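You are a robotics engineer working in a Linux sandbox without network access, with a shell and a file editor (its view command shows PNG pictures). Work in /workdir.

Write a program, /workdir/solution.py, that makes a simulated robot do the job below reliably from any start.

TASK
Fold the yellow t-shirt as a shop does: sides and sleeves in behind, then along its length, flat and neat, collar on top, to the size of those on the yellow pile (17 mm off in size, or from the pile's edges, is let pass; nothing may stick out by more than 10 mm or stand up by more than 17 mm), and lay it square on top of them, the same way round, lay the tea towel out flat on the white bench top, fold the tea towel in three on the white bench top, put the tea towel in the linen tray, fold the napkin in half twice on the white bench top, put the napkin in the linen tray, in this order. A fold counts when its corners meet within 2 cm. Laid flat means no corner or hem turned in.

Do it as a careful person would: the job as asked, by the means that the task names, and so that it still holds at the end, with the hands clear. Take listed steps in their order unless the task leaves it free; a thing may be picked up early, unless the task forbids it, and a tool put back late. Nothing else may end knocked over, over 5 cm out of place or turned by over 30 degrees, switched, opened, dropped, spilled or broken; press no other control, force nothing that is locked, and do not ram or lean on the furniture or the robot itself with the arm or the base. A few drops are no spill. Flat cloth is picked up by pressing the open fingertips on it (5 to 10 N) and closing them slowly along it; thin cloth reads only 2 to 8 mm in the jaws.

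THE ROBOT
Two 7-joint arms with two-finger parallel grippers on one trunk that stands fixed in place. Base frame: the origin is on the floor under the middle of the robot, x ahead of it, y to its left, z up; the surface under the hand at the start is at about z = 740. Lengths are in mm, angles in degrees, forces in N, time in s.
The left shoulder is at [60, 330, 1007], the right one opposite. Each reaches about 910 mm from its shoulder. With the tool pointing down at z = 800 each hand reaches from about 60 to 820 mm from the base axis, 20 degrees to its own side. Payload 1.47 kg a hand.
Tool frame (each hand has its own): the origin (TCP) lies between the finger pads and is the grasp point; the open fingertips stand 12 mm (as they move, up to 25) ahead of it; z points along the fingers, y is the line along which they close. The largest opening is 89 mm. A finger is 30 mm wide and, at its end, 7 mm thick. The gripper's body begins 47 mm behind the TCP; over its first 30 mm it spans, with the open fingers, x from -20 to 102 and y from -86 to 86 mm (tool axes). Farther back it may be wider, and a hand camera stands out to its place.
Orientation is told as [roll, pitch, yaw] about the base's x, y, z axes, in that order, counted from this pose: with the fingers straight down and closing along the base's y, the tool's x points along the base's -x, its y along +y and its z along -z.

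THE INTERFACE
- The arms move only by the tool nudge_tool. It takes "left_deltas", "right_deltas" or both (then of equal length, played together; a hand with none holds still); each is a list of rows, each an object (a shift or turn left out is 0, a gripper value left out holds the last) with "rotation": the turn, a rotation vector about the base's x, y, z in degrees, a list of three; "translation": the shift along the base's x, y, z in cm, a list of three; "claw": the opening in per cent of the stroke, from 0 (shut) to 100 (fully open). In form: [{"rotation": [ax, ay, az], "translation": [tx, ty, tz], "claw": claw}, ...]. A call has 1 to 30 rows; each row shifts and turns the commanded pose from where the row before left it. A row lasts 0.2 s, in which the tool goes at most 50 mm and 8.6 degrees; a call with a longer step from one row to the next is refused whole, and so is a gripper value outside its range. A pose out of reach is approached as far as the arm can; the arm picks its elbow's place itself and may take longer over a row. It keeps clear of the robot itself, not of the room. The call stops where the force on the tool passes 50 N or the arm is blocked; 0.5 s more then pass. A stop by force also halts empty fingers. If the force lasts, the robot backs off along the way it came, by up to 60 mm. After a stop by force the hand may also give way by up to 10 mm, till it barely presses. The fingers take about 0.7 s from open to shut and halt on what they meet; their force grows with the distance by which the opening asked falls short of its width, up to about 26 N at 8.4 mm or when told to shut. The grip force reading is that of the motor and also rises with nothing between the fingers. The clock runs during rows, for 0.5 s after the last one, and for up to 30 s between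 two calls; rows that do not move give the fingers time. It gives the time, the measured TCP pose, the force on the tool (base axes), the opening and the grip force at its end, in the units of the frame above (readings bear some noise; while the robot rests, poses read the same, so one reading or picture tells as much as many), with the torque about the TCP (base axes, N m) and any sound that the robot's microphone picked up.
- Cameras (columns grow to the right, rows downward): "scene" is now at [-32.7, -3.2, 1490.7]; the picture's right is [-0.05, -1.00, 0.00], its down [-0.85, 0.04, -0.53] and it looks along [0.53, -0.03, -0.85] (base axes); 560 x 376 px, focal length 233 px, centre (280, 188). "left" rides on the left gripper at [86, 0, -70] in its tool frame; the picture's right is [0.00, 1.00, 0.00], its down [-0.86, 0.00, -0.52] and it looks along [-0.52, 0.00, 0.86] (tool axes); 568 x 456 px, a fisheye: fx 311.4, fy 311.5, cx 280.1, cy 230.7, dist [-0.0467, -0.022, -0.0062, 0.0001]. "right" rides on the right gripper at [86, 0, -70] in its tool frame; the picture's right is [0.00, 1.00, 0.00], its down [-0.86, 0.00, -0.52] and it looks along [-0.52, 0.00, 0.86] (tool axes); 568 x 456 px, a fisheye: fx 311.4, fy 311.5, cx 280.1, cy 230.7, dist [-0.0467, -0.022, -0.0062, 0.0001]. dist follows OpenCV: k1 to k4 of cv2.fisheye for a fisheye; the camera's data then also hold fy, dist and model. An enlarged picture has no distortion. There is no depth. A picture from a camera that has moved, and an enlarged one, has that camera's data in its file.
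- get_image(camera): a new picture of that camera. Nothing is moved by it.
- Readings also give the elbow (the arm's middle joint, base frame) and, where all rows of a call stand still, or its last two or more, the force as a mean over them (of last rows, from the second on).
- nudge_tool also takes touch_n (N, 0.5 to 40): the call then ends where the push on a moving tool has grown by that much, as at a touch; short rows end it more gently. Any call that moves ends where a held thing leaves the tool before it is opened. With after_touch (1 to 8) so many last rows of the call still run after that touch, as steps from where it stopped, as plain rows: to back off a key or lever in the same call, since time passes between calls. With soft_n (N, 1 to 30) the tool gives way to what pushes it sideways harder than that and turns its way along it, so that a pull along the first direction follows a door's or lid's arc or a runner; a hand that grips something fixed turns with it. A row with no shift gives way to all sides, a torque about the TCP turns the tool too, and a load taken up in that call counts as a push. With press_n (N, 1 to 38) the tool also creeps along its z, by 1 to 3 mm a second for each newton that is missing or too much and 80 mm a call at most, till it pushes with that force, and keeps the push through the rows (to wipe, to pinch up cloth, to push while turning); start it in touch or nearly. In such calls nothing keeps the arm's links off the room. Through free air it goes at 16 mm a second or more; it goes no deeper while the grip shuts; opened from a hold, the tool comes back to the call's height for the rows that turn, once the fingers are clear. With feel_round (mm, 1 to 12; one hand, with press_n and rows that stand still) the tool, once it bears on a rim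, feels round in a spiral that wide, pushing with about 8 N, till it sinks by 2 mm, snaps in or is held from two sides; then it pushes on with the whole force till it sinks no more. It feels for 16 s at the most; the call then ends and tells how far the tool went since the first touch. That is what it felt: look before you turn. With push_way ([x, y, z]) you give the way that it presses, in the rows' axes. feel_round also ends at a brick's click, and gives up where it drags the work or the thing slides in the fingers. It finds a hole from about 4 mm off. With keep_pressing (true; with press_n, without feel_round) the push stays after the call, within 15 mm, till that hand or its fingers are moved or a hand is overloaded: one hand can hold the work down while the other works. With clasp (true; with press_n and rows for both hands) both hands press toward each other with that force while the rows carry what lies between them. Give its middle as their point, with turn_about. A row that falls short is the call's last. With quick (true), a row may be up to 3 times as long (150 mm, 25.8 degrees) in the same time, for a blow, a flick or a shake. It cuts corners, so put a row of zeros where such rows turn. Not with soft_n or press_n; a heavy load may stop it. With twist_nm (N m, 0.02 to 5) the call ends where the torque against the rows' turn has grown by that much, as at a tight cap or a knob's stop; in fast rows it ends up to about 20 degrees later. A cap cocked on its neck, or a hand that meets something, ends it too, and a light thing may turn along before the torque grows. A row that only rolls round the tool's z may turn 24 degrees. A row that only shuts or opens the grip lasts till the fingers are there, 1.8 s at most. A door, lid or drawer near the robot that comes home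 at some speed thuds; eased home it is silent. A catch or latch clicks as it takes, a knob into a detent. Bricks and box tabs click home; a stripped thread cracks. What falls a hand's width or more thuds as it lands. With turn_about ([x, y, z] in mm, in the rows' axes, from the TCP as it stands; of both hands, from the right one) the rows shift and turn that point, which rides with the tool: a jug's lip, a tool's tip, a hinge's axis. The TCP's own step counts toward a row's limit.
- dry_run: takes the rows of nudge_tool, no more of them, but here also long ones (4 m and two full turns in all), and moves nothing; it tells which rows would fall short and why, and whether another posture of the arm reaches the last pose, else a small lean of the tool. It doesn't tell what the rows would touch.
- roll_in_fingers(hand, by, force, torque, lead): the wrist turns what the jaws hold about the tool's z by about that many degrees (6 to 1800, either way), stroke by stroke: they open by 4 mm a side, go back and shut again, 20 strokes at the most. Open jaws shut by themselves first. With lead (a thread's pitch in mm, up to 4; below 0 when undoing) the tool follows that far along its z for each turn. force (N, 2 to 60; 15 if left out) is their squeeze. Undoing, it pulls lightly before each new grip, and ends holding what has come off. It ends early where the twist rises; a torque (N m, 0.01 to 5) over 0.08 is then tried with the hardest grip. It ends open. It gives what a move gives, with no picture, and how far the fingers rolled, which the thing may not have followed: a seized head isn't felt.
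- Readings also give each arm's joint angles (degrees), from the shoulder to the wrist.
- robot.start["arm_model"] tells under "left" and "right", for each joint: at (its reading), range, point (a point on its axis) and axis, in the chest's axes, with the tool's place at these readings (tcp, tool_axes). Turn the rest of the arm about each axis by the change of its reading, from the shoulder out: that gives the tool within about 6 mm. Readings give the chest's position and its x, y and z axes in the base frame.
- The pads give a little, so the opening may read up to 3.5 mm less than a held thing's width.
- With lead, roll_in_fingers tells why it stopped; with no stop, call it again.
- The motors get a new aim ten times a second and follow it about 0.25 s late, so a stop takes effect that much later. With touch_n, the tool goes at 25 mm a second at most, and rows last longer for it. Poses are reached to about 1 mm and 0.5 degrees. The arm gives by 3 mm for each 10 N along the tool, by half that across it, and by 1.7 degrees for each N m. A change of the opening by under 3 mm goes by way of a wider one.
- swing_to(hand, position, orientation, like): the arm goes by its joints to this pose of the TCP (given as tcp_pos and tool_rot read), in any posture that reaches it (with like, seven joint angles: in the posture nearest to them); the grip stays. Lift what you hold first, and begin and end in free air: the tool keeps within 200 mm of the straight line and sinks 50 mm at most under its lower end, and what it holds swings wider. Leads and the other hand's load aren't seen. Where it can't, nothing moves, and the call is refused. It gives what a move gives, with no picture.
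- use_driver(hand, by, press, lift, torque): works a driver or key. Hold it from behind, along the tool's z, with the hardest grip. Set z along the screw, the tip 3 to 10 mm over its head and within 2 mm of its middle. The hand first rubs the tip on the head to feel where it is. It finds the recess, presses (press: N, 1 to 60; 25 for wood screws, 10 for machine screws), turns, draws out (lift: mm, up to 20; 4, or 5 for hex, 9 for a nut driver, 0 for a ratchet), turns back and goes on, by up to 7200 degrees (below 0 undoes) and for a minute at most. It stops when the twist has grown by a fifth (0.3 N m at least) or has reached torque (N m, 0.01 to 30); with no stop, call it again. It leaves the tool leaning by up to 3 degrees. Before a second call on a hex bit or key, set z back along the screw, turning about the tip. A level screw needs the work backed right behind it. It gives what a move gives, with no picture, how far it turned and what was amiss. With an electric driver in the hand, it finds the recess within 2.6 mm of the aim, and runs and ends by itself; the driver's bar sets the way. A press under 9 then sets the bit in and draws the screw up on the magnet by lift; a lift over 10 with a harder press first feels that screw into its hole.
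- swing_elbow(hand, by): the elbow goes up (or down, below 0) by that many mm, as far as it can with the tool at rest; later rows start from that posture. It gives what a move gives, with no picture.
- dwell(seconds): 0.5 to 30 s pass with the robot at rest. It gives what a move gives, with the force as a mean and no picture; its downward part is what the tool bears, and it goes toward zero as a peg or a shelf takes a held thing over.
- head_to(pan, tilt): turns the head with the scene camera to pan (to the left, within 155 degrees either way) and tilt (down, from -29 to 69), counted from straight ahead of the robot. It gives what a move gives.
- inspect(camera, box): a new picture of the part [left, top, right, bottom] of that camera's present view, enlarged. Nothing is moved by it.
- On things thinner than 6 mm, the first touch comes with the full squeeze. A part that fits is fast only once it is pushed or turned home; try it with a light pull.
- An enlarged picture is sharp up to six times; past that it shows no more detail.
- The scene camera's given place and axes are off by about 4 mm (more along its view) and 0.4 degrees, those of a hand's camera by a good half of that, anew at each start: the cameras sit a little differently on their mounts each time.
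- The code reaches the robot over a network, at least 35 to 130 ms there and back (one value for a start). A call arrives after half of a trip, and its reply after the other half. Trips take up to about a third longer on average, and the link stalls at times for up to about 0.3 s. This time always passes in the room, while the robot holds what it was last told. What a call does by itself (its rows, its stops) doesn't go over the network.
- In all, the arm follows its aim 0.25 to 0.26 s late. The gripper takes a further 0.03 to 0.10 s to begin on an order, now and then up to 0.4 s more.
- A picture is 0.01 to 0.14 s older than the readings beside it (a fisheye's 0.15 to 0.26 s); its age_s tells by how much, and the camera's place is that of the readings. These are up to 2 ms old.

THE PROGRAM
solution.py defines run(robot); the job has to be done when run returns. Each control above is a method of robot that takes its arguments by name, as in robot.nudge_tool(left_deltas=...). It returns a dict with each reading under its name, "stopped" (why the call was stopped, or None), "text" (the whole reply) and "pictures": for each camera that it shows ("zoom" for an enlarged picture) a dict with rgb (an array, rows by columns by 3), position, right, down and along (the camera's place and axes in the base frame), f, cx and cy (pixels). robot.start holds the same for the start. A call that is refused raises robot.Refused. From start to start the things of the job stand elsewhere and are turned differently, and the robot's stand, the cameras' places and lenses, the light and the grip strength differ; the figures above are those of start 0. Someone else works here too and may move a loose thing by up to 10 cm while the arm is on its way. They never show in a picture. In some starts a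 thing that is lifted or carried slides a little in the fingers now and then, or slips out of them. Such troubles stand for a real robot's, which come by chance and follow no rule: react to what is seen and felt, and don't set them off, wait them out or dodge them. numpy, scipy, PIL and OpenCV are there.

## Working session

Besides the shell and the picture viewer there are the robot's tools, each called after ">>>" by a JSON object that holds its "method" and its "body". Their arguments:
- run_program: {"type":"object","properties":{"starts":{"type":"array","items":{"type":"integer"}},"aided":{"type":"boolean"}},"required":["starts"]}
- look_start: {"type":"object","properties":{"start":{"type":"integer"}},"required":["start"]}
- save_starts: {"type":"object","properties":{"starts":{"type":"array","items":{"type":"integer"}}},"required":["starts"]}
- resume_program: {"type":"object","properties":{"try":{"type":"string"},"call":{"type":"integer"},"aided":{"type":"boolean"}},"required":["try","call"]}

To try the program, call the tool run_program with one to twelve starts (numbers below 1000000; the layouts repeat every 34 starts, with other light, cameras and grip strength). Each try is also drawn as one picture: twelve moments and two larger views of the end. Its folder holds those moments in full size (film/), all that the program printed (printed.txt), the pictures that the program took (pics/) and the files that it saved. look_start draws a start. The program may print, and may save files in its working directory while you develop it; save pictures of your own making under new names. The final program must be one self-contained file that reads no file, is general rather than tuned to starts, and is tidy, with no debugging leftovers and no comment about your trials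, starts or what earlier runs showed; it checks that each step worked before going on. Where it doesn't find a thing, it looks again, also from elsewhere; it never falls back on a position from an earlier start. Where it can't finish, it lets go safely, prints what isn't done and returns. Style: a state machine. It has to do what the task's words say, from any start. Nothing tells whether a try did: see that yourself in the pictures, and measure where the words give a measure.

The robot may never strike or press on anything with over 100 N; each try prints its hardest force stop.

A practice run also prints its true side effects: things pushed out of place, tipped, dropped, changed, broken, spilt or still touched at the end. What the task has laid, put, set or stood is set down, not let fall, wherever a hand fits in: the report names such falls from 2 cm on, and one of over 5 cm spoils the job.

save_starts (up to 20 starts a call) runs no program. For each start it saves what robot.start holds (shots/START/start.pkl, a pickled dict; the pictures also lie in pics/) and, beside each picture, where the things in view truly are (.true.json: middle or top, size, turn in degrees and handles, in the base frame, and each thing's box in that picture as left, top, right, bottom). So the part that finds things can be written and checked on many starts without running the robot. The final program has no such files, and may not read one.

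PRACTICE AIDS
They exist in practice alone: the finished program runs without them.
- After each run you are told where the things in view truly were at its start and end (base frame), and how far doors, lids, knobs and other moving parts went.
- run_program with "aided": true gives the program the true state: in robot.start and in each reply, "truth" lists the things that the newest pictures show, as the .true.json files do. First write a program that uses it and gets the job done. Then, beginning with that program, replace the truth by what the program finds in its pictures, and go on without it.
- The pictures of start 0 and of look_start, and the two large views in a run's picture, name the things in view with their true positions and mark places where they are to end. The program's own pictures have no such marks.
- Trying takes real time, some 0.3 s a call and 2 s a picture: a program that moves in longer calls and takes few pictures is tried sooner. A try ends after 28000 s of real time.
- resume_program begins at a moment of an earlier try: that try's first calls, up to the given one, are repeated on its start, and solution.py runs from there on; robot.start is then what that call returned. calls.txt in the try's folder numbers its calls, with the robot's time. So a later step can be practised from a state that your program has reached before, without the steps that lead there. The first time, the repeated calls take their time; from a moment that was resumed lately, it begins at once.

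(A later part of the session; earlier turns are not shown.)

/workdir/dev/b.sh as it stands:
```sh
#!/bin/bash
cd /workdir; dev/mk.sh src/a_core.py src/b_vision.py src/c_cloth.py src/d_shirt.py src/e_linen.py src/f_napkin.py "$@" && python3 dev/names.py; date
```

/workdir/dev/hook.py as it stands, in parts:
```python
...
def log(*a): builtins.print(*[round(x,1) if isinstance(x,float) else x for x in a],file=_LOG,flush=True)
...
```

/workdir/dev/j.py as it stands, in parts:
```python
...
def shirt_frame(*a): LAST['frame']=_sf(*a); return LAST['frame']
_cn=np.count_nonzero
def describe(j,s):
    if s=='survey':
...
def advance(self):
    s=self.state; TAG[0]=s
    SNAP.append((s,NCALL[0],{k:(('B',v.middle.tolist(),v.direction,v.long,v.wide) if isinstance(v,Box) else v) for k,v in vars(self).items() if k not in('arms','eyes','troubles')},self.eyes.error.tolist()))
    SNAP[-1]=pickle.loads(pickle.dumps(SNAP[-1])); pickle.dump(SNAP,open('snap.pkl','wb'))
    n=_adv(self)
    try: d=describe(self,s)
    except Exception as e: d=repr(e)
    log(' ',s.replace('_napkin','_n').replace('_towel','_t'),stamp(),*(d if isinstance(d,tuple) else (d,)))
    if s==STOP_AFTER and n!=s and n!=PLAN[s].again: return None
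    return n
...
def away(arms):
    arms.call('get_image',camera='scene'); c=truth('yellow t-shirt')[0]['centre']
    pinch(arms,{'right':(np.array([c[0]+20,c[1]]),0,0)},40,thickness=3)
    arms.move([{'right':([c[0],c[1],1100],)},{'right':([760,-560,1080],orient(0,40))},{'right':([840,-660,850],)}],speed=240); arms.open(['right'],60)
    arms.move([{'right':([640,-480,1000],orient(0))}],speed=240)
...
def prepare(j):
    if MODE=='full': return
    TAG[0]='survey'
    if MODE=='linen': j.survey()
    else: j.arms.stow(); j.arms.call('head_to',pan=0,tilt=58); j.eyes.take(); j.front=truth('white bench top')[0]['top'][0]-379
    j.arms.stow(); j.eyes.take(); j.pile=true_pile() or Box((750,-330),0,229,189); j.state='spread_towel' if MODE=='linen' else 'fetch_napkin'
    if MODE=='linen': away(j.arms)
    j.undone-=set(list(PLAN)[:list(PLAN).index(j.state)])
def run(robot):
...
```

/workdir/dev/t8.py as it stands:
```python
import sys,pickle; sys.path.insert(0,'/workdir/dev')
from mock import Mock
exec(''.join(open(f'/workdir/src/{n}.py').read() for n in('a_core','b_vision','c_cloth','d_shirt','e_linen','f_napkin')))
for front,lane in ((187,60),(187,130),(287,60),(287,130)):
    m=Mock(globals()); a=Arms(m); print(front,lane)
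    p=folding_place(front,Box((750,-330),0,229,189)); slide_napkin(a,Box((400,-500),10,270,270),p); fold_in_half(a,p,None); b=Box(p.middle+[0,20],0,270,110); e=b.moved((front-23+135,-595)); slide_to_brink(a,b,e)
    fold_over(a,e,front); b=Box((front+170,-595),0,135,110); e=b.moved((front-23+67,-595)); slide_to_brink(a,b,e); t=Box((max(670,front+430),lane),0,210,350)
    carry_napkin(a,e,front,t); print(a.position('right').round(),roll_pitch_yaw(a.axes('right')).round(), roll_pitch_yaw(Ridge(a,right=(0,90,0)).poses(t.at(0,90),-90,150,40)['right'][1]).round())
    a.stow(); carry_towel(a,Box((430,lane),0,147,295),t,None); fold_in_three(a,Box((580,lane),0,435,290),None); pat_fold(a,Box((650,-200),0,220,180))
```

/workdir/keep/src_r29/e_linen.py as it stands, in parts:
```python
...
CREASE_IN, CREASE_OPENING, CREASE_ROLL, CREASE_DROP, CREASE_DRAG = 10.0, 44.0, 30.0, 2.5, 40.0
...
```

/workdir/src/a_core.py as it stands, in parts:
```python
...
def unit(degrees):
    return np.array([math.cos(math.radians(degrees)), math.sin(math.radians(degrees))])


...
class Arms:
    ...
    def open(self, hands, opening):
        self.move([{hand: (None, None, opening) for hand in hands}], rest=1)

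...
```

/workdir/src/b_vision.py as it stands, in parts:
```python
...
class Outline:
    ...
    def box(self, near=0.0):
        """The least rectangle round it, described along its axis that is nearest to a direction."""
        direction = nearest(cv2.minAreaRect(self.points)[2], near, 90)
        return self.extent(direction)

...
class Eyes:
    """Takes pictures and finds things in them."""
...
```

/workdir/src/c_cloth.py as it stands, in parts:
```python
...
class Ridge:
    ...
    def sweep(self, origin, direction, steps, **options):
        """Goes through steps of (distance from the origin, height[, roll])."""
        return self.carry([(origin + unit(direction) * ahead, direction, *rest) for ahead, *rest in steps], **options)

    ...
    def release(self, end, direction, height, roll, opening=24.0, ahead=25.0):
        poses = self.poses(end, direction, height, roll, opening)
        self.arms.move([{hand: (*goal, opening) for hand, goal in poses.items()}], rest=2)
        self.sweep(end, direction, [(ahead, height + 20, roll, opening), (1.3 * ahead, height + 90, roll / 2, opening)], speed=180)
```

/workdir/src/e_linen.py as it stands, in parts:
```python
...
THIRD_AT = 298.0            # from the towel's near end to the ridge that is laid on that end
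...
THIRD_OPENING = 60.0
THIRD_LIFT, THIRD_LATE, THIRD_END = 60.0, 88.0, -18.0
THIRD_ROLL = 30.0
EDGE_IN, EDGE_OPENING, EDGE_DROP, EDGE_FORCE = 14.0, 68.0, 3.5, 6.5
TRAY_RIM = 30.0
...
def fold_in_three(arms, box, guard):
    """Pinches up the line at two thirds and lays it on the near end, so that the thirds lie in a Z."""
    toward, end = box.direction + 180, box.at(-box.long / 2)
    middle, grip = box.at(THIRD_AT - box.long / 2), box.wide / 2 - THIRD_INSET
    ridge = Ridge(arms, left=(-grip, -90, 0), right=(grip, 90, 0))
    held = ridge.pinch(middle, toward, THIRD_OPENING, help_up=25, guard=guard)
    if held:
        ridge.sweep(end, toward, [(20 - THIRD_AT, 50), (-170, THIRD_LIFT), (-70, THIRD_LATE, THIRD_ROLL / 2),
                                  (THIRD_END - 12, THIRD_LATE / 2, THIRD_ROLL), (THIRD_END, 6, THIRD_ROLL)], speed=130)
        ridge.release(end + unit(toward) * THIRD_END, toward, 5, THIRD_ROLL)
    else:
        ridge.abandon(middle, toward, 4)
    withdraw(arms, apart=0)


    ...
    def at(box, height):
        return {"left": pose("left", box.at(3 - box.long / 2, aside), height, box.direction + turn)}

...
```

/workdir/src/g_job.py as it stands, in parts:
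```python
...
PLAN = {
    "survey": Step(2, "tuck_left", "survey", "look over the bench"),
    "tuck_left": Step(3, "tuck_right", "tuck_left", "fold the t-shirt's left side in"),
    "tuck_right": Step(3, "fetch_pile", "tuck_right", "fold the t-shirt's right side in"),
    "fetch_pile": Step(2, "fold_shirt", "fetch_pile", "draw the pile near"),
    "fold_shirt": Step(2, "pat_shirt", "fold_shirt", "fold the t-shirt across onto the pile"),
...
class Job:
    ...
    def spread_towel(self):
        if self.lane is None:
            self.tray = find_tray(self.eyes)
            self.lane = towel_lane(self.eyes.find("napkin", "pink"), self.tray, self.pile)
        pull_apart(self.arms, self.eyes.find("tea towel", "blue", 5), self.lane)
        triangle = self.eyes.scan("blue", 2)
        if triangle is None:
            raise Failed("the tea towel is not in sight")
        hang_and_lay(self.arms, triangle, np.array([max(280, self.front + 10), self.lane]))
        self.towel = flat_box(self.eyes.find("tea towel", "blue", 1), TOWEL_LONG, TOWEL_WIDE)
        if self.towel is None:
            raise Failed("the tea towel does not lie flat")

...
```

View /workdir/view/a.png

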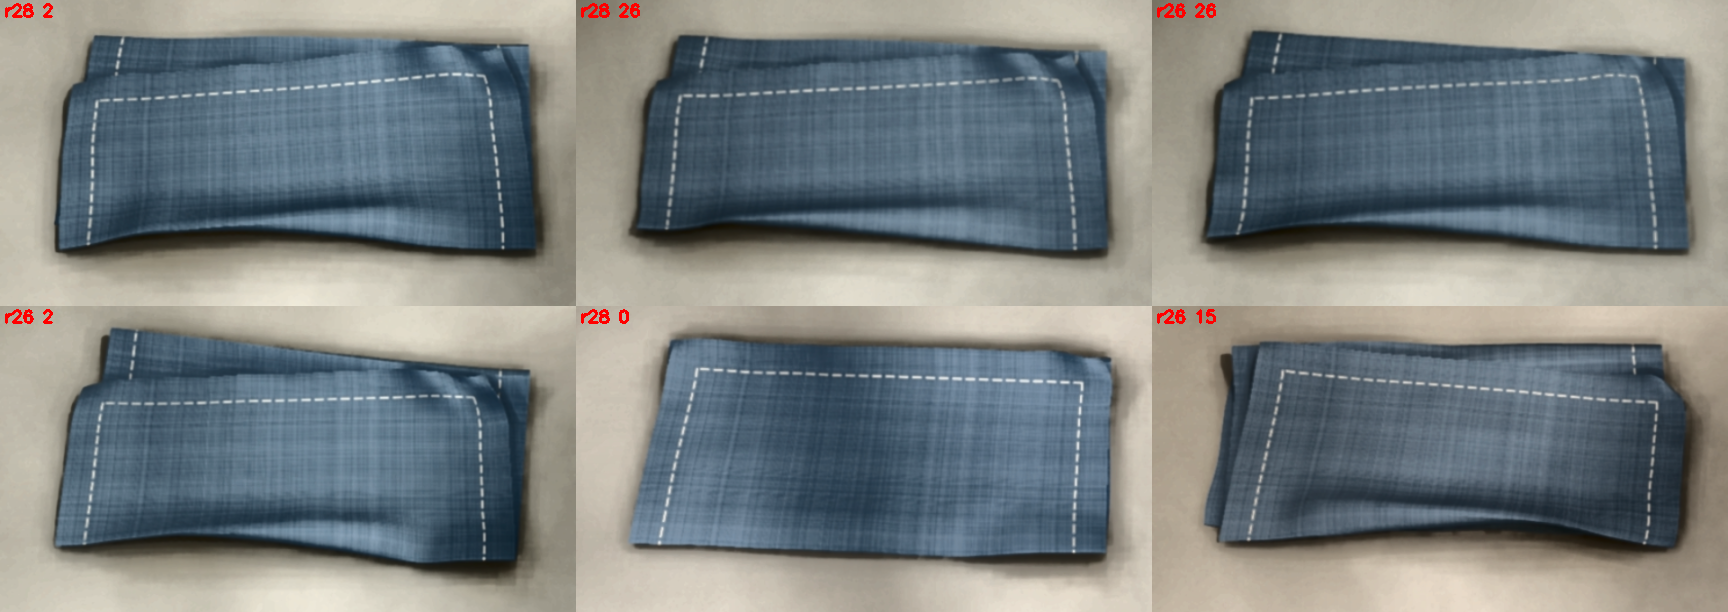

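```bash
cd /workdir; python3 - <<'E'
def sub(f,a,b):
    s=open(f).read(); assert s.count(a)==1,(f,a[:60],s.count(a)); open(f,'w').write(s.replace(a,b))
Ee='src/e_linen.py'; G='src/g_job.py'
sub(Ee,'''THIRD_LIFT, THIRD_LATE, THIRD_END = 60.0, 88.0, -18.0
THIRD_ROLL = 30.0
''','''THIRD_APEX, THIRD_SLOPE = 90.0, 0.95        # the ridge comes down on a slope, which leaves no slack in the layers
THIRD_SHORT, THIRD_ROLL = 16.0, 26.0
''')
sub(Ee,'''    toward, end = box.direction + 180, box.at(-box.long / 2)
''','''    toward, end = box.direction + 180, box.at(THIRD_SHORT - box.long / 2)
''')
sub(Ee,'''        ridge.sweep(end, toward, [(20 - THIRD_AT, 50), (-170, THIRD_LIFT), (-70, THIRD_LATE, THIRD_ROLL / 2),
                                  (THIRD_END - 12, THIRD_LATE / 2, THIRD_ROLL), (THIRD_END, 6, THIRD_ROLL)], speed=130)
        ridge.release(end + unit(toward) * THIRD_END, toward, 5, THIRD_ROLL)
''','''        descent = THIRD_SLOPE * (THIRD_APEX - 6)
        ridge.sweep(end, toward, [(35 - THIRD_AT, 50), (-descent - 75, 0.75 * THIRD_APEX), (-descent, THIRD_APEX, THIRD_ROLL / 2),
                                  (0, 6, THIRD_ROLL)], speed=130)
        ridge.release(end, toward, 5, THIRD_ROLL)
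''')
sub(G,'max(280, self.front + 10)','max(295, self.front + 10)')
sub('dev/j.py','''    if s==STOP_AFTER and''','''    if self.given_up and MODE=='linen' and 'towel' in s: self.given_up=False; return 'fetch_tray' if self.tray_home is None and self.towel else 'fetch_napkin'
    if s==STOP_AFTER and''')
sub('dev/j.py','''    if MODE=='linen': away(j.arms)
''','''    if MODE=='linen': away(j.arms); PLAN['spread_towel']=PLAN['spread_towel']._replace(tries=3); PLAN['fold_towel']=PLAN['fold_towel']._replace(tries=2)
    PLAN['halve_napkin']=PLAN['halve_napkin']._replace(tries=2)
''')
sub('dev/j.py','''_cn=np.count_nonzero
''','''_g=Eyes.guard
def guard(self,name,colour,box):
    chk=_g(self,name,colour,box)
    def check():
        cn=np.count_nonzero
        def spy(a):
            n=cn(a)
            if n>10: log('   guard',n)
            return n
        np.count_nonzero=spy
        try: chk()
        finally: np.count_nonzero=cn
    return check
Eyes.guard=guard
''')
E
cat > dev/var.py <<'E'
MODE='linen'
VARIANTS={0:dict(),
 2:dict(EDGE_IN=10,EDGE_OPENING=64,CREASE_DRAG=35),
 3:dict(EDGE_IN=20,EDGE_OPENING=78,CREASE_DRAG=75),
 5:dict(EDGE_FORCE=8,CREASE_ROLL=55),
 8:dict(THIRD_APEX=108,CREASE_ROLL=25),
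 10:dict(THIRD_APEX=108,EDGE_IN=10,EDGE_OPENING=64,CREASE_DRAG=35),
 11:dict(THIRD_APEX=108,THIRD_SLOPE=0.8,EDGE_IN=20,EDGE_OPENING=78,CREASE_DRAG=75),
 12:dict(THIRD_APEX=72,EDGE_FORCE=8,CREASE_ROLL=55),
 15:dict(THIRD_APEX=72,THIRD_SLOPE=0.8,CREASE_ROLL=25),
 17:dict(THIRD_SLOPE=1.15,EDGE_IN=10,EDGE_OPENING=64),
 26:dict(THIRD_SLOPE=0.8,EDGE_IN=20,EDGE_OPENING=78),
 29:dict(THIRD_SLOPE=0.8,EDGE_IN=8,EDGE_OPENING=74)}
E
dev/b.sh src/g_job.py dev/hook.py dev/j.py dev/var.py; python3 dev/t8.py | tail -3
```

```text
built
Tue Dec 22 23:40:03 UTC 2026
287 130
[716.  14. 878.] [-22.   4. 180.] [-55.  17. 178.]
   ! release near left [343. 253. 795.]
```

>>> {"method": "run_program", "body": {"starts": [34,36,37,39,42,44,45,46,49,51,60,63], "aided": true}}

```text
start 34: the program ran to its end; ended at 479 s after 260 calls; force stops 0; side effects: ew tray was pushed out of place; picture: runs/035_start34/film.png
truly, at the start (base frame, mm): yellow t-shirt middle [456.0, 120.0, 742.0], its own corners (two of the hem, then the upper outer ends) [[224.0, 287.0, 742.0], [225.0, -46.0, 742.0], [571.0, -132.0, 743.0], [571.0, 373.0, 743.0]], the middle of its top edge [659.0, 120.0, 742.0], 100% lying open; tea towel middle [357.0, 483.0, 758.0], its own corners [[300.0, 550.0, 741.0], [387.0, 618.0, 752.0], [407.0, 367.0, 741.0], [280.0, 355.0, 741.0]], 28% lying open; white bench top top [565.0, 120.0, 740.0], turned 90.0 degrees; tray top [602.0, 702.0, 745.0], turned -95.0 degrees; napkin middle [388.0, -344.0, 740.0], its own corners [[219.0, -254.0, 740.0], [299.0, -512.0, 740.0], [555.0, -432.0, 740.0], [478.0, -176.0, 740.0]], 100% lying open; folded yellow t-shirt middle [632.0, -317.0, 771.0], turned -88.0 degrees; folded yellow t-shirt middle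 [638.0, -310.0, 750.0], turned -91.0 degrees; linen tray middle [602.0, 702.0, 755.0], turned -95.0 degrees
truly, at the end (base frame, mm): yellow t-shirt middle [838.0, -633.0, 770.0], its own corners (two of the hem, then the upper outer ends) [[769.0, -578.0, 741.0], [758.0, -646.0, 742.0], [836.0, -649.0, 741.0], [834.0, -580.0, 741.0]], the middle of its top edge [852.0, -568.0, 777.0], 20% lying open; tea towel middle [643.0, 110.0, 755.0], its own corners [[527.0, 3.0, 753.0], [621.0, 254.0, 767.0], [748.0, 227.0, 746.0], [740.0, -55.0, 746.0]], 41% lying open; white bench top top [565.0, 120.0, 740.0], turned 90.0 degrees; tray top [670.0, 87.0, 745.0], turned -89.0 degrees; napkin middle [670.0, 50.0, 759.0], its own corners [[734.0, 104.0, 749.0], [729.0, 108.0, 748.0], [735.0, 109.0, 748.0], [707.0, 98.0, 748.0]], 22% lying open; folded yellow t-shirt middle [632.0, -315.0, 771.0], turned -89.0 degrees; folded yellow t-shirt middle [637.0, -309.0, 750.0], turned -91.0 degrees
Trying to put the tray back: the tray is not back in its place.
Trying to put the tray back: the tray is not back in its place.
Trying to put the tray back: the tray is not back in its place.
Not done: put the tray back.
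Not neat: the tea towel hangs over the tray's rim.
Not neat: the tea towel's folds have shifted.

start 36: the program ran to its end; ended at 293 s after 171 calls; force stops 0; side effects: none; picture: runs/035_start36/film.png
truly, at the start (base frame, mm): yellow t-shirt middle [456.0, 70.0, 742.0], its own corners (two of the hem, then the upper outer ends) [[224.0, 237.0, 742.0], [225.0, -96.0, 742.0], [571.0, -182.0, 743.0], [571.0, 323.0, 743.0]], the middle of its top edge [659.0, 70.0, 742.0], 100% lying open; tea towel middle [357.0, 433.0, 758.0], its own corners [[300.0, 500.0, 741.0], [387.0, 568.0, 752.0], [407.0, 317.0, 741.0], [280.0, 305.0, 741.0]], 28% lying open; white bench top top [565.0, 70.0, 740.0], turned 90.0 degrees; tray top [704.0, 574.0, 745.0], turned -97.0 degrees; napkin middle [363.0, -372.0, 740.0], its own corners [[196.0, -280.0, 740.0], [271.0, -539.0, 740.0], [530.0, -464.0, 740.0], [455.0, -205.0, 740.0]], 100% lying open; linen tray middle [704.0, 574.0, 755.0], turned -97.0 degrees; folded yellow t-shirt middle [754.0, -271.0, 771.0], turned -101.0 degrees; folded yellow t-shirt middle [761.0, -266.0, 750.0], turned -104.0 degrees
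truly, at the end (base frame, mm): yellow t-shirt middle [852.0, -620.0, 771.0], its own corners (two of the hem, then the upper outer ends) [[769.0, -572.0, 742.0], [779.0, -613.0, 741.0], [831.0, -619.0, 741.0], [876.0, -535.0, 741.0]], the middle of its top edge [949.0, -665.0, 742.0], 18% lying open; tea towel middle [710.0, 579.0, 749.0], its own corners [[604.0, 449.0, 750.0], [657.0, 740.0, 747.0], [778.0, 728.0, 752.0], [783.0, 444.0, 746.0]], 37% lying open; white bench top top [565.0, 70.0, 740.0], turned 90.0 degrees; tray top [703.0, 579.0, 745.0], turned -97.0 degrees; napkin middle [324.0, -268.0, 740.0], its own corners [[199.0, -125.0, 740.0], [182.0, -394.0, 740.0], [451.0, -410.0, 740.0], [466.0, -141.0, 740.0]], 100% lying open; linen tray middle [703.0, 579.0, 755.0], turned -97.0 degrees; folded yellow t-shirt middle [754.0, -271.0, 771.0], turned -101.0 degrees
Trying to fold the napkin in half: the left hand cannot get to where it is needed.
Trying to fold the napkin in half: the left hand cannot get to where it is needed.
Not done: fold the napkin in half; fold the napkin in half again; put the napkin in the tray.

start 37: the program ran to its end; ended at 439 s after 222 calls; force stops 0; side effects: none; picture: runs/035_start37/film.png
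truly, at the start (base frame, mm): yellow t-shirt middle [456.0, 20.0, 742.0], its own corners (two of the hem, then the upper outer ends) [[225.0, 187.0, 742.0], [225.0, -146.0, 742.0], [571.0, -232.0, 743.0], [571.0, 272.0, 743.0]], the middle of its top edge [659.0, 20.0, 742.0], 100% lying open; tea towel middle [357.0, 383.0, 758.0], its own corners [[300.0, 450.0, 741.0], [388.0, 518.0, 752.0], [407.0, 267.0, 741.0], [280.0, 255.0, 741.0]], 28% lying open; white bench top top [565.0, 20.0, 740.0], turned 90.0 degrees; tray top [746.0, 478.0, 745.0], turned 84.0 degrees; napkin middle [367.0, -411.0, 740.0], its own corners [[239.0, -269.0, 740.0], [225.0, -539.0, 740.0], [495.0, -553.0, 740.0], [509.0, -283.0, 740.0]], 100% lying open; folded yellow t-shirt middle [645.0, -354.0, 771.0], turned -90.0 degrees; folded yellow t-shirt middle [651.0, -348.0, 750.0], turned -93.0 degrees
truly, at the end (base frame, mm): yellow t-shirt middle [835.0, -629.0, 770.0], its own corners (two of the hem, then the upper outer ends) [[766.0, -581.0, 742.0], [741.0, -654.0, 743.0], [820.0, -663.0, 742.0], [829.0, -556.0, 741.0]], the middle of its top edge [865.0, -577.0, 771.0], 21% lying open; tea towel middle [760.0, 484.0, 749.0], its own corners [[662.0, 347.0, 749.0], [701.0, 641.0, 746.0], [852.0, 614.0, 747.0], [816.0, 337.0, 750.0]], 37% lying open; white bench top top [565.0, 20.0, 740.0], turned 90.0 degrees; tray top [744.0, 481.0, 745.0], turned 84.0 degrees; napkin middle [740.0, 453.0, 751.0], its own corners [[715.0, 514.0, 752.0], [794.0, 488.0, 764.0], [792.0, 517.0, 760.0], [727.0, 505.0, 749.0]], 17% lying open; folded yellow t-shirt middle [645.0, -354.0, 771.0], turned -90.0 degrees; folded yellow t-shirt middle [651.0, -348.0, 750.0], turned -93.0 degrees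; linen tray middle [744.0, 481.0, 755.0], turned 84.0 degrees
All steps are done.

start 39: the program ran to its end; ended at 454 s after 256 calls; force stops 0; side effects: ew tray was pushed out of place; picture: runs/035_start39/film.png
truly, at the start (base frame, mm): yellow t-shirt middle [456.0, 20.0, 742.0], its own corners (two of the hem, then the upper outer ends) [[225.0, 187.0, 742.0], [225.0, -146.0, 742.0], [571.0, -232.0, 743.0], [571.0, 272.0, 743.0]], the middle of its top edge [659.0, 20.0, 742.0], 100% lying open; tea towel middle [357.0, 383.0, 758.0], its own corners [[300.0, 450.0, 741.0], [388.0, 518.0, 752.0], [407.0, 267.0, 741.0], [280.0, 255.0, 741.0]], 28% lying open; white bench top top [565.0, 20.0, 740.0], turned 90.0 degrees; tray top [640.0, 499.0, 745.0], turned 96.0 degrees; napkin middle [375.0, -413.0, 740.0], its own corners [[243.0, -275.0, 740.0], [237.0, -545.0, 740.0], [507.0, -551.0, 740.0], [513.0, -281.0, 740.0]], 100% lying open
truly, at the end (base frame, mm): yellow t-shirt middle [837.0, -629.0, 771.0], its own corners (two of the hem, then the upper outer ends) [[774.0, -588.0, 742.0], [779.0, -636.0, 741.0], [809.0, -638.0, 741.0], [805.0, -537.0, 741.0]], the middle of its top edge [891.0, -693.0, 742.0], 19% lying open; tea towel middle [572.0, 67.0, 749.0], its own corners [[414.0, -78.0, 746.0], [418.0, 214.0, 741.0], [757.0, 208.0, 746.0], [755.0, -74.0, 746.0]], 77% lying open; white bench top top [565.0, 20.0, 740.0], turned 90.0 degrees; tray top [679.0, 60.0, 745.0], turned 90.0 degrees; napkin middle [676.0, 25.0, 748.0], its own corners [[720.0, 83.0, 748.0], [729.0, 86.0, 748.0], [738.0, 94.0, 748.0], [727.0, 95.0, 747.0]], 22% lying open
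Trying to put the tea towel in the tray: the tea towel is not in the tray.
Trying to put the tea towel in the tray: the tea towel does not lie folded in three.
Trying to put the tray back: the linen tray is not in sight.
Trying to put the tray back: the linen tray is not in sight.
Trying to put the tray back: the linen tray is not in sight.
Not done: put the tea towel in the tray; put the tray back.

start 42: the program ran to its end; ended at 422 s after 212 calls; force stops 0; side effects: none; picture: runs/035_start42/film.png
truly, at the start (base frame, mm): yellow t-shirt middle [456.0, 20.0, 742.0], its own corners (two of the hem, then the upper outer ends) [[225.0, 187.0, 742.0], [225.0, -146.0, 742.0], [571.0, -232.0, 743.0], [571.0, 272.0, 743.0]], the middle of its top edge [659.0, 20.0, 742.0], 100% lying open; tea towel middle [357.0, 383.0, 758.0], its own corners [[300.0, 450.0, 741.0], [388.0, 518.0, 752.0], [407.0, 267.0, 741.0], [280.0, 255.0, 741.0]], 28% lying open; white bench top top [565.0, 20.0, 740.0], turned 90.0 degrees; tray top [697.0, 553.0, 745.0], turned 104.0 degrees; napkin middle [368.0, -408.0, 740.0], its own corners [[250.0, -258.0, 740.0], [218.0, -526.0, 740.0], [486.0, -558.0, 740.0], [518.0, -290.0, 740.0]], 100% lying open; folded yellow t-shirt middle [650.0, -355.0, 771.0], turned -87.0 degrees; folded yellow t-shirt middle [656.0, -348.0, 750.0], turned -89.0 degrees; linen tray middle [697.0, 553.0, 755.0], turned 104.0 degrees
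truly, at the end (base frame, mm): yellow t-shirt middle [839.0, -630.0, 770.0], its own corners (two of the hem, then the upper outer ends) [[761.0, -576.0, 742.0], [763.0, -642.0, 741.0], [813.0, -660.0, 741.0], [821.0, -566.0, 741.0]], the middle of its top edge [878.0, -576.0, 762.0], 20% lying open; tea towel middle [704.0, 561.0, 748.0], its own corners [[673.0, 394.0, 746.0], [598.0, 681.0, 746.0], [714.0, 725.0, 751.0], [801.0, 457.0, 753.0]], 36% lying open; white bench top top [565.0, 20.0, 740.0], turned 90.0 degrees; tray top [699.0, 558.0, 745.0], turned 105.0 degrees; napkin middle [702.0, 526.0, 753.0], its own corners [[744.0, 595.0, 753.0], [738.0, 595.0, 752.0], [738.0, 606.0, 752.0], [742.0, 600.0, 752.0]], 22% lying open; folded yellow t-shirt middle [650.0, -355.0, 771.0], turned -87.0 degrees; folded yellow t-shirt middle [656.0, -348.0, 750.0], turned -89.0 degrees; linen tray middle [699.0, 558.0, 755.0], turned 105.0 degrees
All steps are done.

start 44: the program ran to its end; ended at 473 s after 253 calls; force stops 0; side effects: none; picture: runs/035_start44/film.png
truly, at the start (base frame, mm): yellow t-shirt middle [456.0, 70.0, 742.0], its own corners (two of the hem, then the upper outer ends) [[224.0, 237.0, 742.0], [225.0, -96.0, 742.0], [571.0, -182.0, 743.0], [571.0, 323.0, 743.0]], the middle of its top edge [659.0, 70.0, 742.0], 100% lying open; tea towel middle [357.0, 433.0, 758.0], its own corners [[300.0, 500.0, 741.0], [387.0, 568.0, 752.0], [407.0, 317.0, 741.0], [280.0, 305.0, 741.0]], 28% lying open; white bench top top [565.0, 70.0, 740.0], turned 90.0 degrees; tray top [679.0, 525.0, 745.0], turned -21.0 degrees; napkin middle [334.0, -362.0, 740.0], its own corners [[187.0, -241.0, 740.0], [213.0, -509.0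, 740.0], [482.0, -483.0, 740.0], [455.0, -214.0, 740.0]], 100% lying open; linen tray middle [679.0, 525.0, 755.0], turned -21.0 degrees; folded yellow t-shirt middle [709.0, -313.0, 771.0], turned -80.0 degrees
truly, at the end (base frame, mm): yellow t-shirt middle [844.0, -618.0, 769.0], its own corners (two of the hem, then the upper outer ends) [[775.0, -577.0, 742.0], [776.0, -619.0, 741.0], [810.0, -625.0, 742.0], [859.0, -546.0, 741.0]], the middle of its top edge [946.0, -605.0, 757.0], 19% lying open; tea towel middle [692.0, 540.0, 751.0], its own corners [[807.0, 425.0, 749.0], [530.0, 527.0, 748.0], [580.0, 655.0, 750.0], [840.0, 556.0, 757.0]], 33% lying open; white bench top top [565.0, 70.0, 740.0], turned 90.0 degrees; tray top [681.0, 528.0, 745.0], turned -21.0 degrees; napkin middle [667.0, 514.0, 762.0], its own corners [[706.0, 564.0, 768.0], [643.0, 549.0, 800.0], [601.0, 497.0, 755.0], [625.0, 584.0, 750.0]], 21% lying open; linen tray middle [681.0, 528.0, 755.0], turned -21.0 degrees; folded yellow t-shirt middle [709.0, -313.0, 771.0], turned -80.0 degrees; folded yellow t-shirt middle [713.0, -306.0, 750.0], turned -82.0 degrees
Trying to fold the napkin in half: the napkin has been moved.
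Trying to fold the napkin in half again: the napkin does not stick out over the bench's edge.
All steps are done.
Not neat: the napkin's folds have shifted.

start 45: the program ran to its end; ended at 389 s after 214 calls; force stops 0; side effects: none; picture: runs/035_start45/film.png
truly, at the start (base frame, mm): yellow t-shirt middle [456.0, -30.0, 742.0], its own corners (two of the hem, then the upper outer ends) [[225.0, 137.0, 742.0], [225.0, -196.0, 742.0], [571.0, -282.0, 743.0], [571.0, 223.0, 743.0]], the middle of its top edge [659.0, -30.0, 742.0], 100% lying open; tea towel middle [357.0, 333.0, 758.0], its own corners [[300.0, 400.0, 741.0], [387.0, 468.0, 752.0], [407.0, 217.0, 741.0], [280.0, 205.0, 741.0]], 28% lying open; white bench top top [565.0, -30.0, 740.0], turned 90.0 degrees; tray top [565.0, 643.0, 745.0], turned -8.0 degrees; napkin middle [386.0, -473.0, 740.0], its own corners [[256.0, -333.0, 740.0], [247.0, -603.0, 740.0], [516.0, -612.0, 740.0], [526.0, -343.0, 740.0]], 100% lying open
truly, at the end (base frame, mm): yellow t-shirt middle [837.0, -633.0, 770.0], its own corners (two of the hem, then the upper outer ends) [[758.0, -562.0, 742.0], [734.0, -628.0, 741.0], [844.0, -664.0, 741.0], [817.0, -569.0, 741.0]], the middle of its top edge [899.0, -637.0, 742.0], 19% lying open; tea towel middle [565.0, 658.0, 751.0], its own corners [[705.0, 593.0, 746.0], [413.0, 621.0, 746.0], [429.0, 742.0, 765.0], [715.0, 706.0, 746.0]], 33% lying open; white bench top top [565.0, -30.0, 740.0], turned 90.0 degrees; tray top [561.0, 644.0, 745.0], turned -8.0 degrees; napkin middle [596.0, 636.0, 758.0], its own corners [[553.0, 700.0, 771.0], [556.0, 689.0, 766.0], [542.0, 706.0, 773.0], [540.0, 700.0, 765.0]], 21% lying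 open; linen tray middle [561.0, 644.0, 755.0], turned -8.0 degrees; folded yellow t-shirt middle [692.0, -431.0, 771.0], turned -92.0 degrees; folded yellow t-shirt middle [698.0, -425.0, 750.0], turned -95.0 degrees
All steps are done.

start 46: the program ran to its end; ended at 431 s after 214 calls; force stops 0; side effects: none; picture: runs/035_start46/film.png
truly, at the start (base frame, mm): yellow t-shirt middle [456.0, 70.0, 742.0], its own corners (two of the hem, then the upper outer ends) [[225.0, 237.0, 742.0], [225.0, -96.0, 742.0], [571.0, -182.0, 743.0], [571.0, 322.0, 743.0]], the middle of its top edge [659.0, 70.0, 742.0], 100% lying open; tea towel middle [357.0, 433.0, 758.0], its own corners [[300.0, 500.0, 741.0], [388.0, 568.0, 752.0], [407.0, 317.0, 741.0], [280.0, 305.0, 741.0]], 28% lying open; white bench top top [565.0, 70.0, 740.0], turned 90.0 degrees; tray top [727.0, 635.0, 745.0], turned -5.0 degrees; napkin middle [365.0, -383.0, 740.0], its own corners [[220.0, -259.0, 740.0], [241.0, -528.0, 740.0], [510.0, -507.0, 740.0], [489.0, -238.0, 740.0]], 100% lying open; folded yellow t-shirt middle [730.0, -322.0, 771.0], turned -57.0 degrees
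truly, at the end (base frame, mm): yellow t-shirt middle [841.0, -630.0, 772.0], its own corners (two of the hem, then the upper outer ends) [[763.0, -575.0, 742.0], [752.0, -630.0, 742.0], [819.0, -665.0, 741.0], [831.0, -564.0, 741.0]], the middle of its top edge [870.0, -581.0, 768.0], 19% lying open; tea towel middle [734.0, 647.0, 748.0], its own corners [[872.0, 556.0, 746.0], [580.0, 583.0, 749.0], [596.0, 728.0, 752.0], [884.0, 701.0, 748.0]], 35% lying open; white bench top top [565.0, 70.0, 740.0], turned 90.0 degrees; tray top [730.0, 638.0, 745.0], turned -4.0 degrees; napkin middle [764.0, 633.0, 753.0], its own corners [[716.0, 698.0, 759.0], [708.0, 696.0, 759.0], [700.0, 696.0, 757.0], [709.0, 659.0, 748.0]], 23% lying open; folded yellow t-shirt middle [730.0, -322.0, 771.0], turned -57.0 degrees; linen tray middle [730.0, 638.0, 755.0], turned -4.0 degrees; folded yellow t-shirt middle [731.0, -314.0, 750.0], turned -59.0 degrees
All steps are done.

start 49: the program ran to its end; ended at 406 s after 214 calls; force stops 0; side effects: none; picture: runs/035_start49/film.png
truly, at the start (base frame, mm): yellow t-shirt middle [456.0, 20.0, 742.0], its own corners (two of the hem, then the upper outer ends) [[225.0, 187.0, 742.0], [225.0, -146.0, 742.0], [571.0, -232.0, 743.0], [571.0, 272.0, 743.0]], the middle of its top edge [659.0, 20.0, 742.0], 100% lying open; tea towel middle [357.0, 383.0, 758.0], its own corners [[300.0, 450.0, 741.0], [388.0, 518.0, 752.0], [407.0, 267.0, 741.0], [280.0, 255.0, 741.0]], 28% lying open; white bench top top [565.0, 20.0, 740.0], turned 90.0 degrees; tray top [649.0, 594.0, 745.0], turned -178.0 degrees; napkin middle [399.0, -421.0, 740.0], its own corners [[250.0, -301.0, 740.0], [279.0, -570.0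, 740.0], [548.0, -541.0, 740.0], [519.0, -272.0, 740.0]], 100% lying open; linen tray middle [649.0, 594.0, 755.0], turned -178.0 degrees; folded yellow t-shirt middle [772.0, -306.0, 771.0], turned -62.0 degrees
truly, at the end (base frame, mm): yellow t-shirt middle [838.0, -618.0, 774.0], its own corners (two of the hem, then the upper outer ends) [[749.0, -557.0, 742.0], [757.0, -597.0, 741.0], [798.0, -649.0, 741.0], [841.0, -562.0, 741.0]], the middle of its top edge [884.0, -584.0, 761.0], 18% lying open; tea towel middle [654.0, 607.0, 747.0], its own corners [[804.0, 542.0, 746.0], [512.0, 526.0, 746.0], [505.0, 672.0, 746.0], [797.0, 683.0, 749.0]], 35% lying open; white bench top top [565.0, 20.0, 740.0], turned 90.0 degrees; tray top [652.0, 594.0, 745.0], turned -178.0 degrees; napkin middle [698.0, 590.0, 752.0], its own corners [[651.0, 654.0, 752.0], [646.0, 642.0, 750.0], [628.0, 650.0, 751.0], [646.0, 637.0, 749.0]], 22% lying open; linen tray middle [652.0, 594.0, 755.0], turned -178.0 degrees; folded yellow t-shirt middle [772.0, -306.0, 771.0], turned -62.0 degrees
All steps are done.

start 51: the program ran to its end; ended at 411 s after 214 calls; force stops 0; side effects: none; picture: runs/035_start51/film.png
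truly, at the start (base frame, mm): yellow t-shirt middle [456.0, 20.0, 742.0], its own corners (two of the hem, then the upper outer ends) [[225.0, 187.0, 742.0], [225.0, -146.0, 742.0], [571.0, -232.0, 743.0], [571.0, 272.0, 743.0]], the middle of its top edge [659.0, 20.0, 742.0], 100% lying open; tea towel middle [357.0, 383.0, 758.0], its own corners [[300.0, 450.0, 741.0], [388.0, 518.0, 752.0], [407.0, 267.0, 741.0], [280.0, 255.0, 741.0]], 28% lying open; white bench top top [565.0, 20.0, 740.0], turned 90.0 degrees; tray top [673.0, 612.0, 745.0], turned -136.0 degrees; napkin middle [384.0, -412.0, 740.0], its own corners [[242.0, -284.0, 740.0], [256.0, -554.0, 740.0], [526.0, -540.0, 740.0], [512.0, -270.0, 740.0]], 100% lying open
truly, at the end (base frame, mm): yellow t-shirt middle [837.0, -624.0, 773.0], its own corners (two of the hem, then the upper outer ends) [[748.0, -571.0, 742.0], [752.0, -630.0, 742.0], [834.0, -654.0, 741.0], [839.0, -590.0, 741.0]], the middle of its top edge [895.0, -654.0, 754.0], 18% lying open; tea towel middle [679.0, 605.0, 748.0], its own corners [[517.0, 563.0, 749.0], [729.0, 770.0, 747.0], [841.0, 639.0, 746.0], [630.0, 445.0, 746.0]], 41% lying open; white bench top top [565.0, 20.0, 740.0], turned 90.0 degrees; tray top [671.0, 611.0, 745.0], turned -136.0 degrees; napkin middle [653.0, 595.0, 754.0], its own corners [[727.0, 590.0, 757.0], [735.0, 593.0, 750.0], [745.0, 595.0, 749.0], [737.0, 599.0, 749.0]], 22% lying open; linen tray middle [671.0, 611.0, 755.0], turned -136.0 degrees; folded yellow t-shirt middle [755.0, -325.0, 771.0], turned -59.0 degrees; folded yellow t-shirt middle [756.0, -316.0, 750.0], turned -61.0 degrees
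All steps are done.

start 60: the program ran to its end; ended at 515 s after 244 calls; force stops 6, the hardest at 61 N; side effects: none; picture: runs/035_start60/film.png
truly, at the start (base frame, mm): yellow t-shirt middle [506.0, 20.0, 742.0], its own corners (two of the hem, then the upper outer ends) [[274.0, 187.0, 742.0], [275.0, -146.0, 742.0], [621.0, -232.0, 743.0], [621.0, 273.0, 743.0]], the middle of its top edge [709.0, 20.0, 742.0], 100% lying open; tea towel middle [407.0, 383.0, 758.0], its own corners [[350.0, 450.0, 741.0], [437.0, 518.0, 752.0], [457.0, 267.0, 741.0], [330.0, 255.0, 741.0]], 28% lying open; white bench top top [615.0, 20.0, 740.0], turned 90.0 degrees; tray top [775.0, 597.0, 745.0], turned -149.0 degrees; napkin middle [414.0, -415.0, 740.0], its own corners [[288.0, -271.0, 740.0], [271.0, -541.0, 740.0], [540.0, -558.0, 740.0], [558.0, -289.0, 740.0]], 100% lying open
truly, at the end (base frame, mm): yellow t-shirt middle [837.0, -623.0, 775.0], its own corners (two of the hem, then the upper outer ends) [[769.0, -554.0, 742.0], [770.0, -605.0, 742.0], [808.0, -655.0, 741.0], [842.0, -555.0, 741.0]], the middle of its top edge [869.0, -592.0, 764.0], 15% lying open; tea towel middle [783.0, 580.0, 748.0], its own corners [[625.0, 550.0, 746.0], [862.0, 728.0, 746.0], [937.0, 601.0, 746.0], [702.0, 440.0, 748.0]], 35% lying open; white bench top top [615.0, 20.0, 740.0], turned 90.0 degrees; tray top [774.0, 594.0, 745.0], turned -148.0 degrees; napkin middle [432.0, -587.0, 740.0], its own corners [[301.0, -539.0, 740.0], [312.0, -636.0, 740.0], [560.0, -619.0, 740.0], [552.0, -536.0, 740.0]], 37% lying open; folded yellow t-shirt middle [696.0, -411.0, 771.0], turned -75.0 degrees; folded yellow t-shirt middle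 [700.0, -404.0, 750.0], turned -78.0 degrees; linen tray middle [774.0, 594.0, 755.0], turned -148.0 degrees
Trying to fold the napkin in half again: the napkin's end has not been turned over.
Trying to fold the napkin in half again: the napkin's end has not been turned over.
Trying to fold the napkin in half again: the napkin's end has not been turned over.
Not done: fold the napkin in half again; put the napkin in the tray.

start 63: the program ran to its end; ended at 424 s after 221 calls; force stops 0; side effects: none; picture: runs/035_start63/film.png
truly, at the start (base frame, mm): yellow t-shirt middle [456.0, 70.0, 742.0], its own corners (two of the hem, then the upper outer ends) [[225.0, 237.0, 742.0], [225.0, -96.0, 742.0], [571.0, -182.0, 743.0], [571.0, 322.0, 743.0]], the middle of its top edge [659.0, 70.0, 742.0], 100% lying open; tea towel middle [357.0, 433.0, 758.0], its own corners [[300.0, 500.0, 741.0], [388.0, 568.0, 752.0], [407.0, 317.0, 741.0], [280.0, 305.0, 741.0]], 28% lying open; white bench top top [565.0, 70.0, 740.0], turned 90.0 degrees; tray top [774.0, 616.0, 745.0], turned -75.0 degrees; napkin middle [385.0, -369.0, 740.0], its own corners [[231.0, -256.0, 740.0], [272.0, -523.0, 740.0], [539.0, -482.0, 740.0], [498.0, -215.0, 740.0]], 100% lying open; folded yellow t-shirt middle [653.0, -318.0, 771.0], turned -84.0 degrees; folded yellow t-shirt middle [658.0, -311.0, 750.0], turned -87.0 degrees
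truly, at the end (base frame, mm): yellow t-shirt middle [842.0, -635.0, 771.0], its own corners (two of the hem, then the upper outer ends) [[770.0, -574.0, 742.0], [775.0, -629.0, 741.0], [821.0, -637.0, 741.0], [834.0, -531.0, 741.0]], the middle of its top edge [864.0, -712.0, 742.0], 19% lying open; tea towel middle [778.0, 610.0, 748.0], its own corners [[750.0, 449.0, 746.0], [671.0, 731.0, 746.0], [788.0, 769.0, 748.0], [879.0, 505.0, 750.0]], 35% lying open; white bench top top [565.0, 70.0, 740.0], turned 90.0 degrees; tray top [773.0, 612.0, 745.0], turned -76.0 degrees; napkin middle [781.0, 568.0, 754.0], its own corners [[864.0, 567.0, 754.0], [813.0, 617.0, 769.0], [813.0, 659.0, 754.0], [796.0, 653.0, 749.0]], 24% lying open; folded yellow t-shirt middle [653.0, -318.0, 771.0], turned -84.0 degrees; folded yellow t-shirt middle [658.0, -311.0, 750.0], turned -87.0 degrees; linen tray middle [773.0, 612.0, 755.0], turned -76.0 degrees
All steps are done.
```

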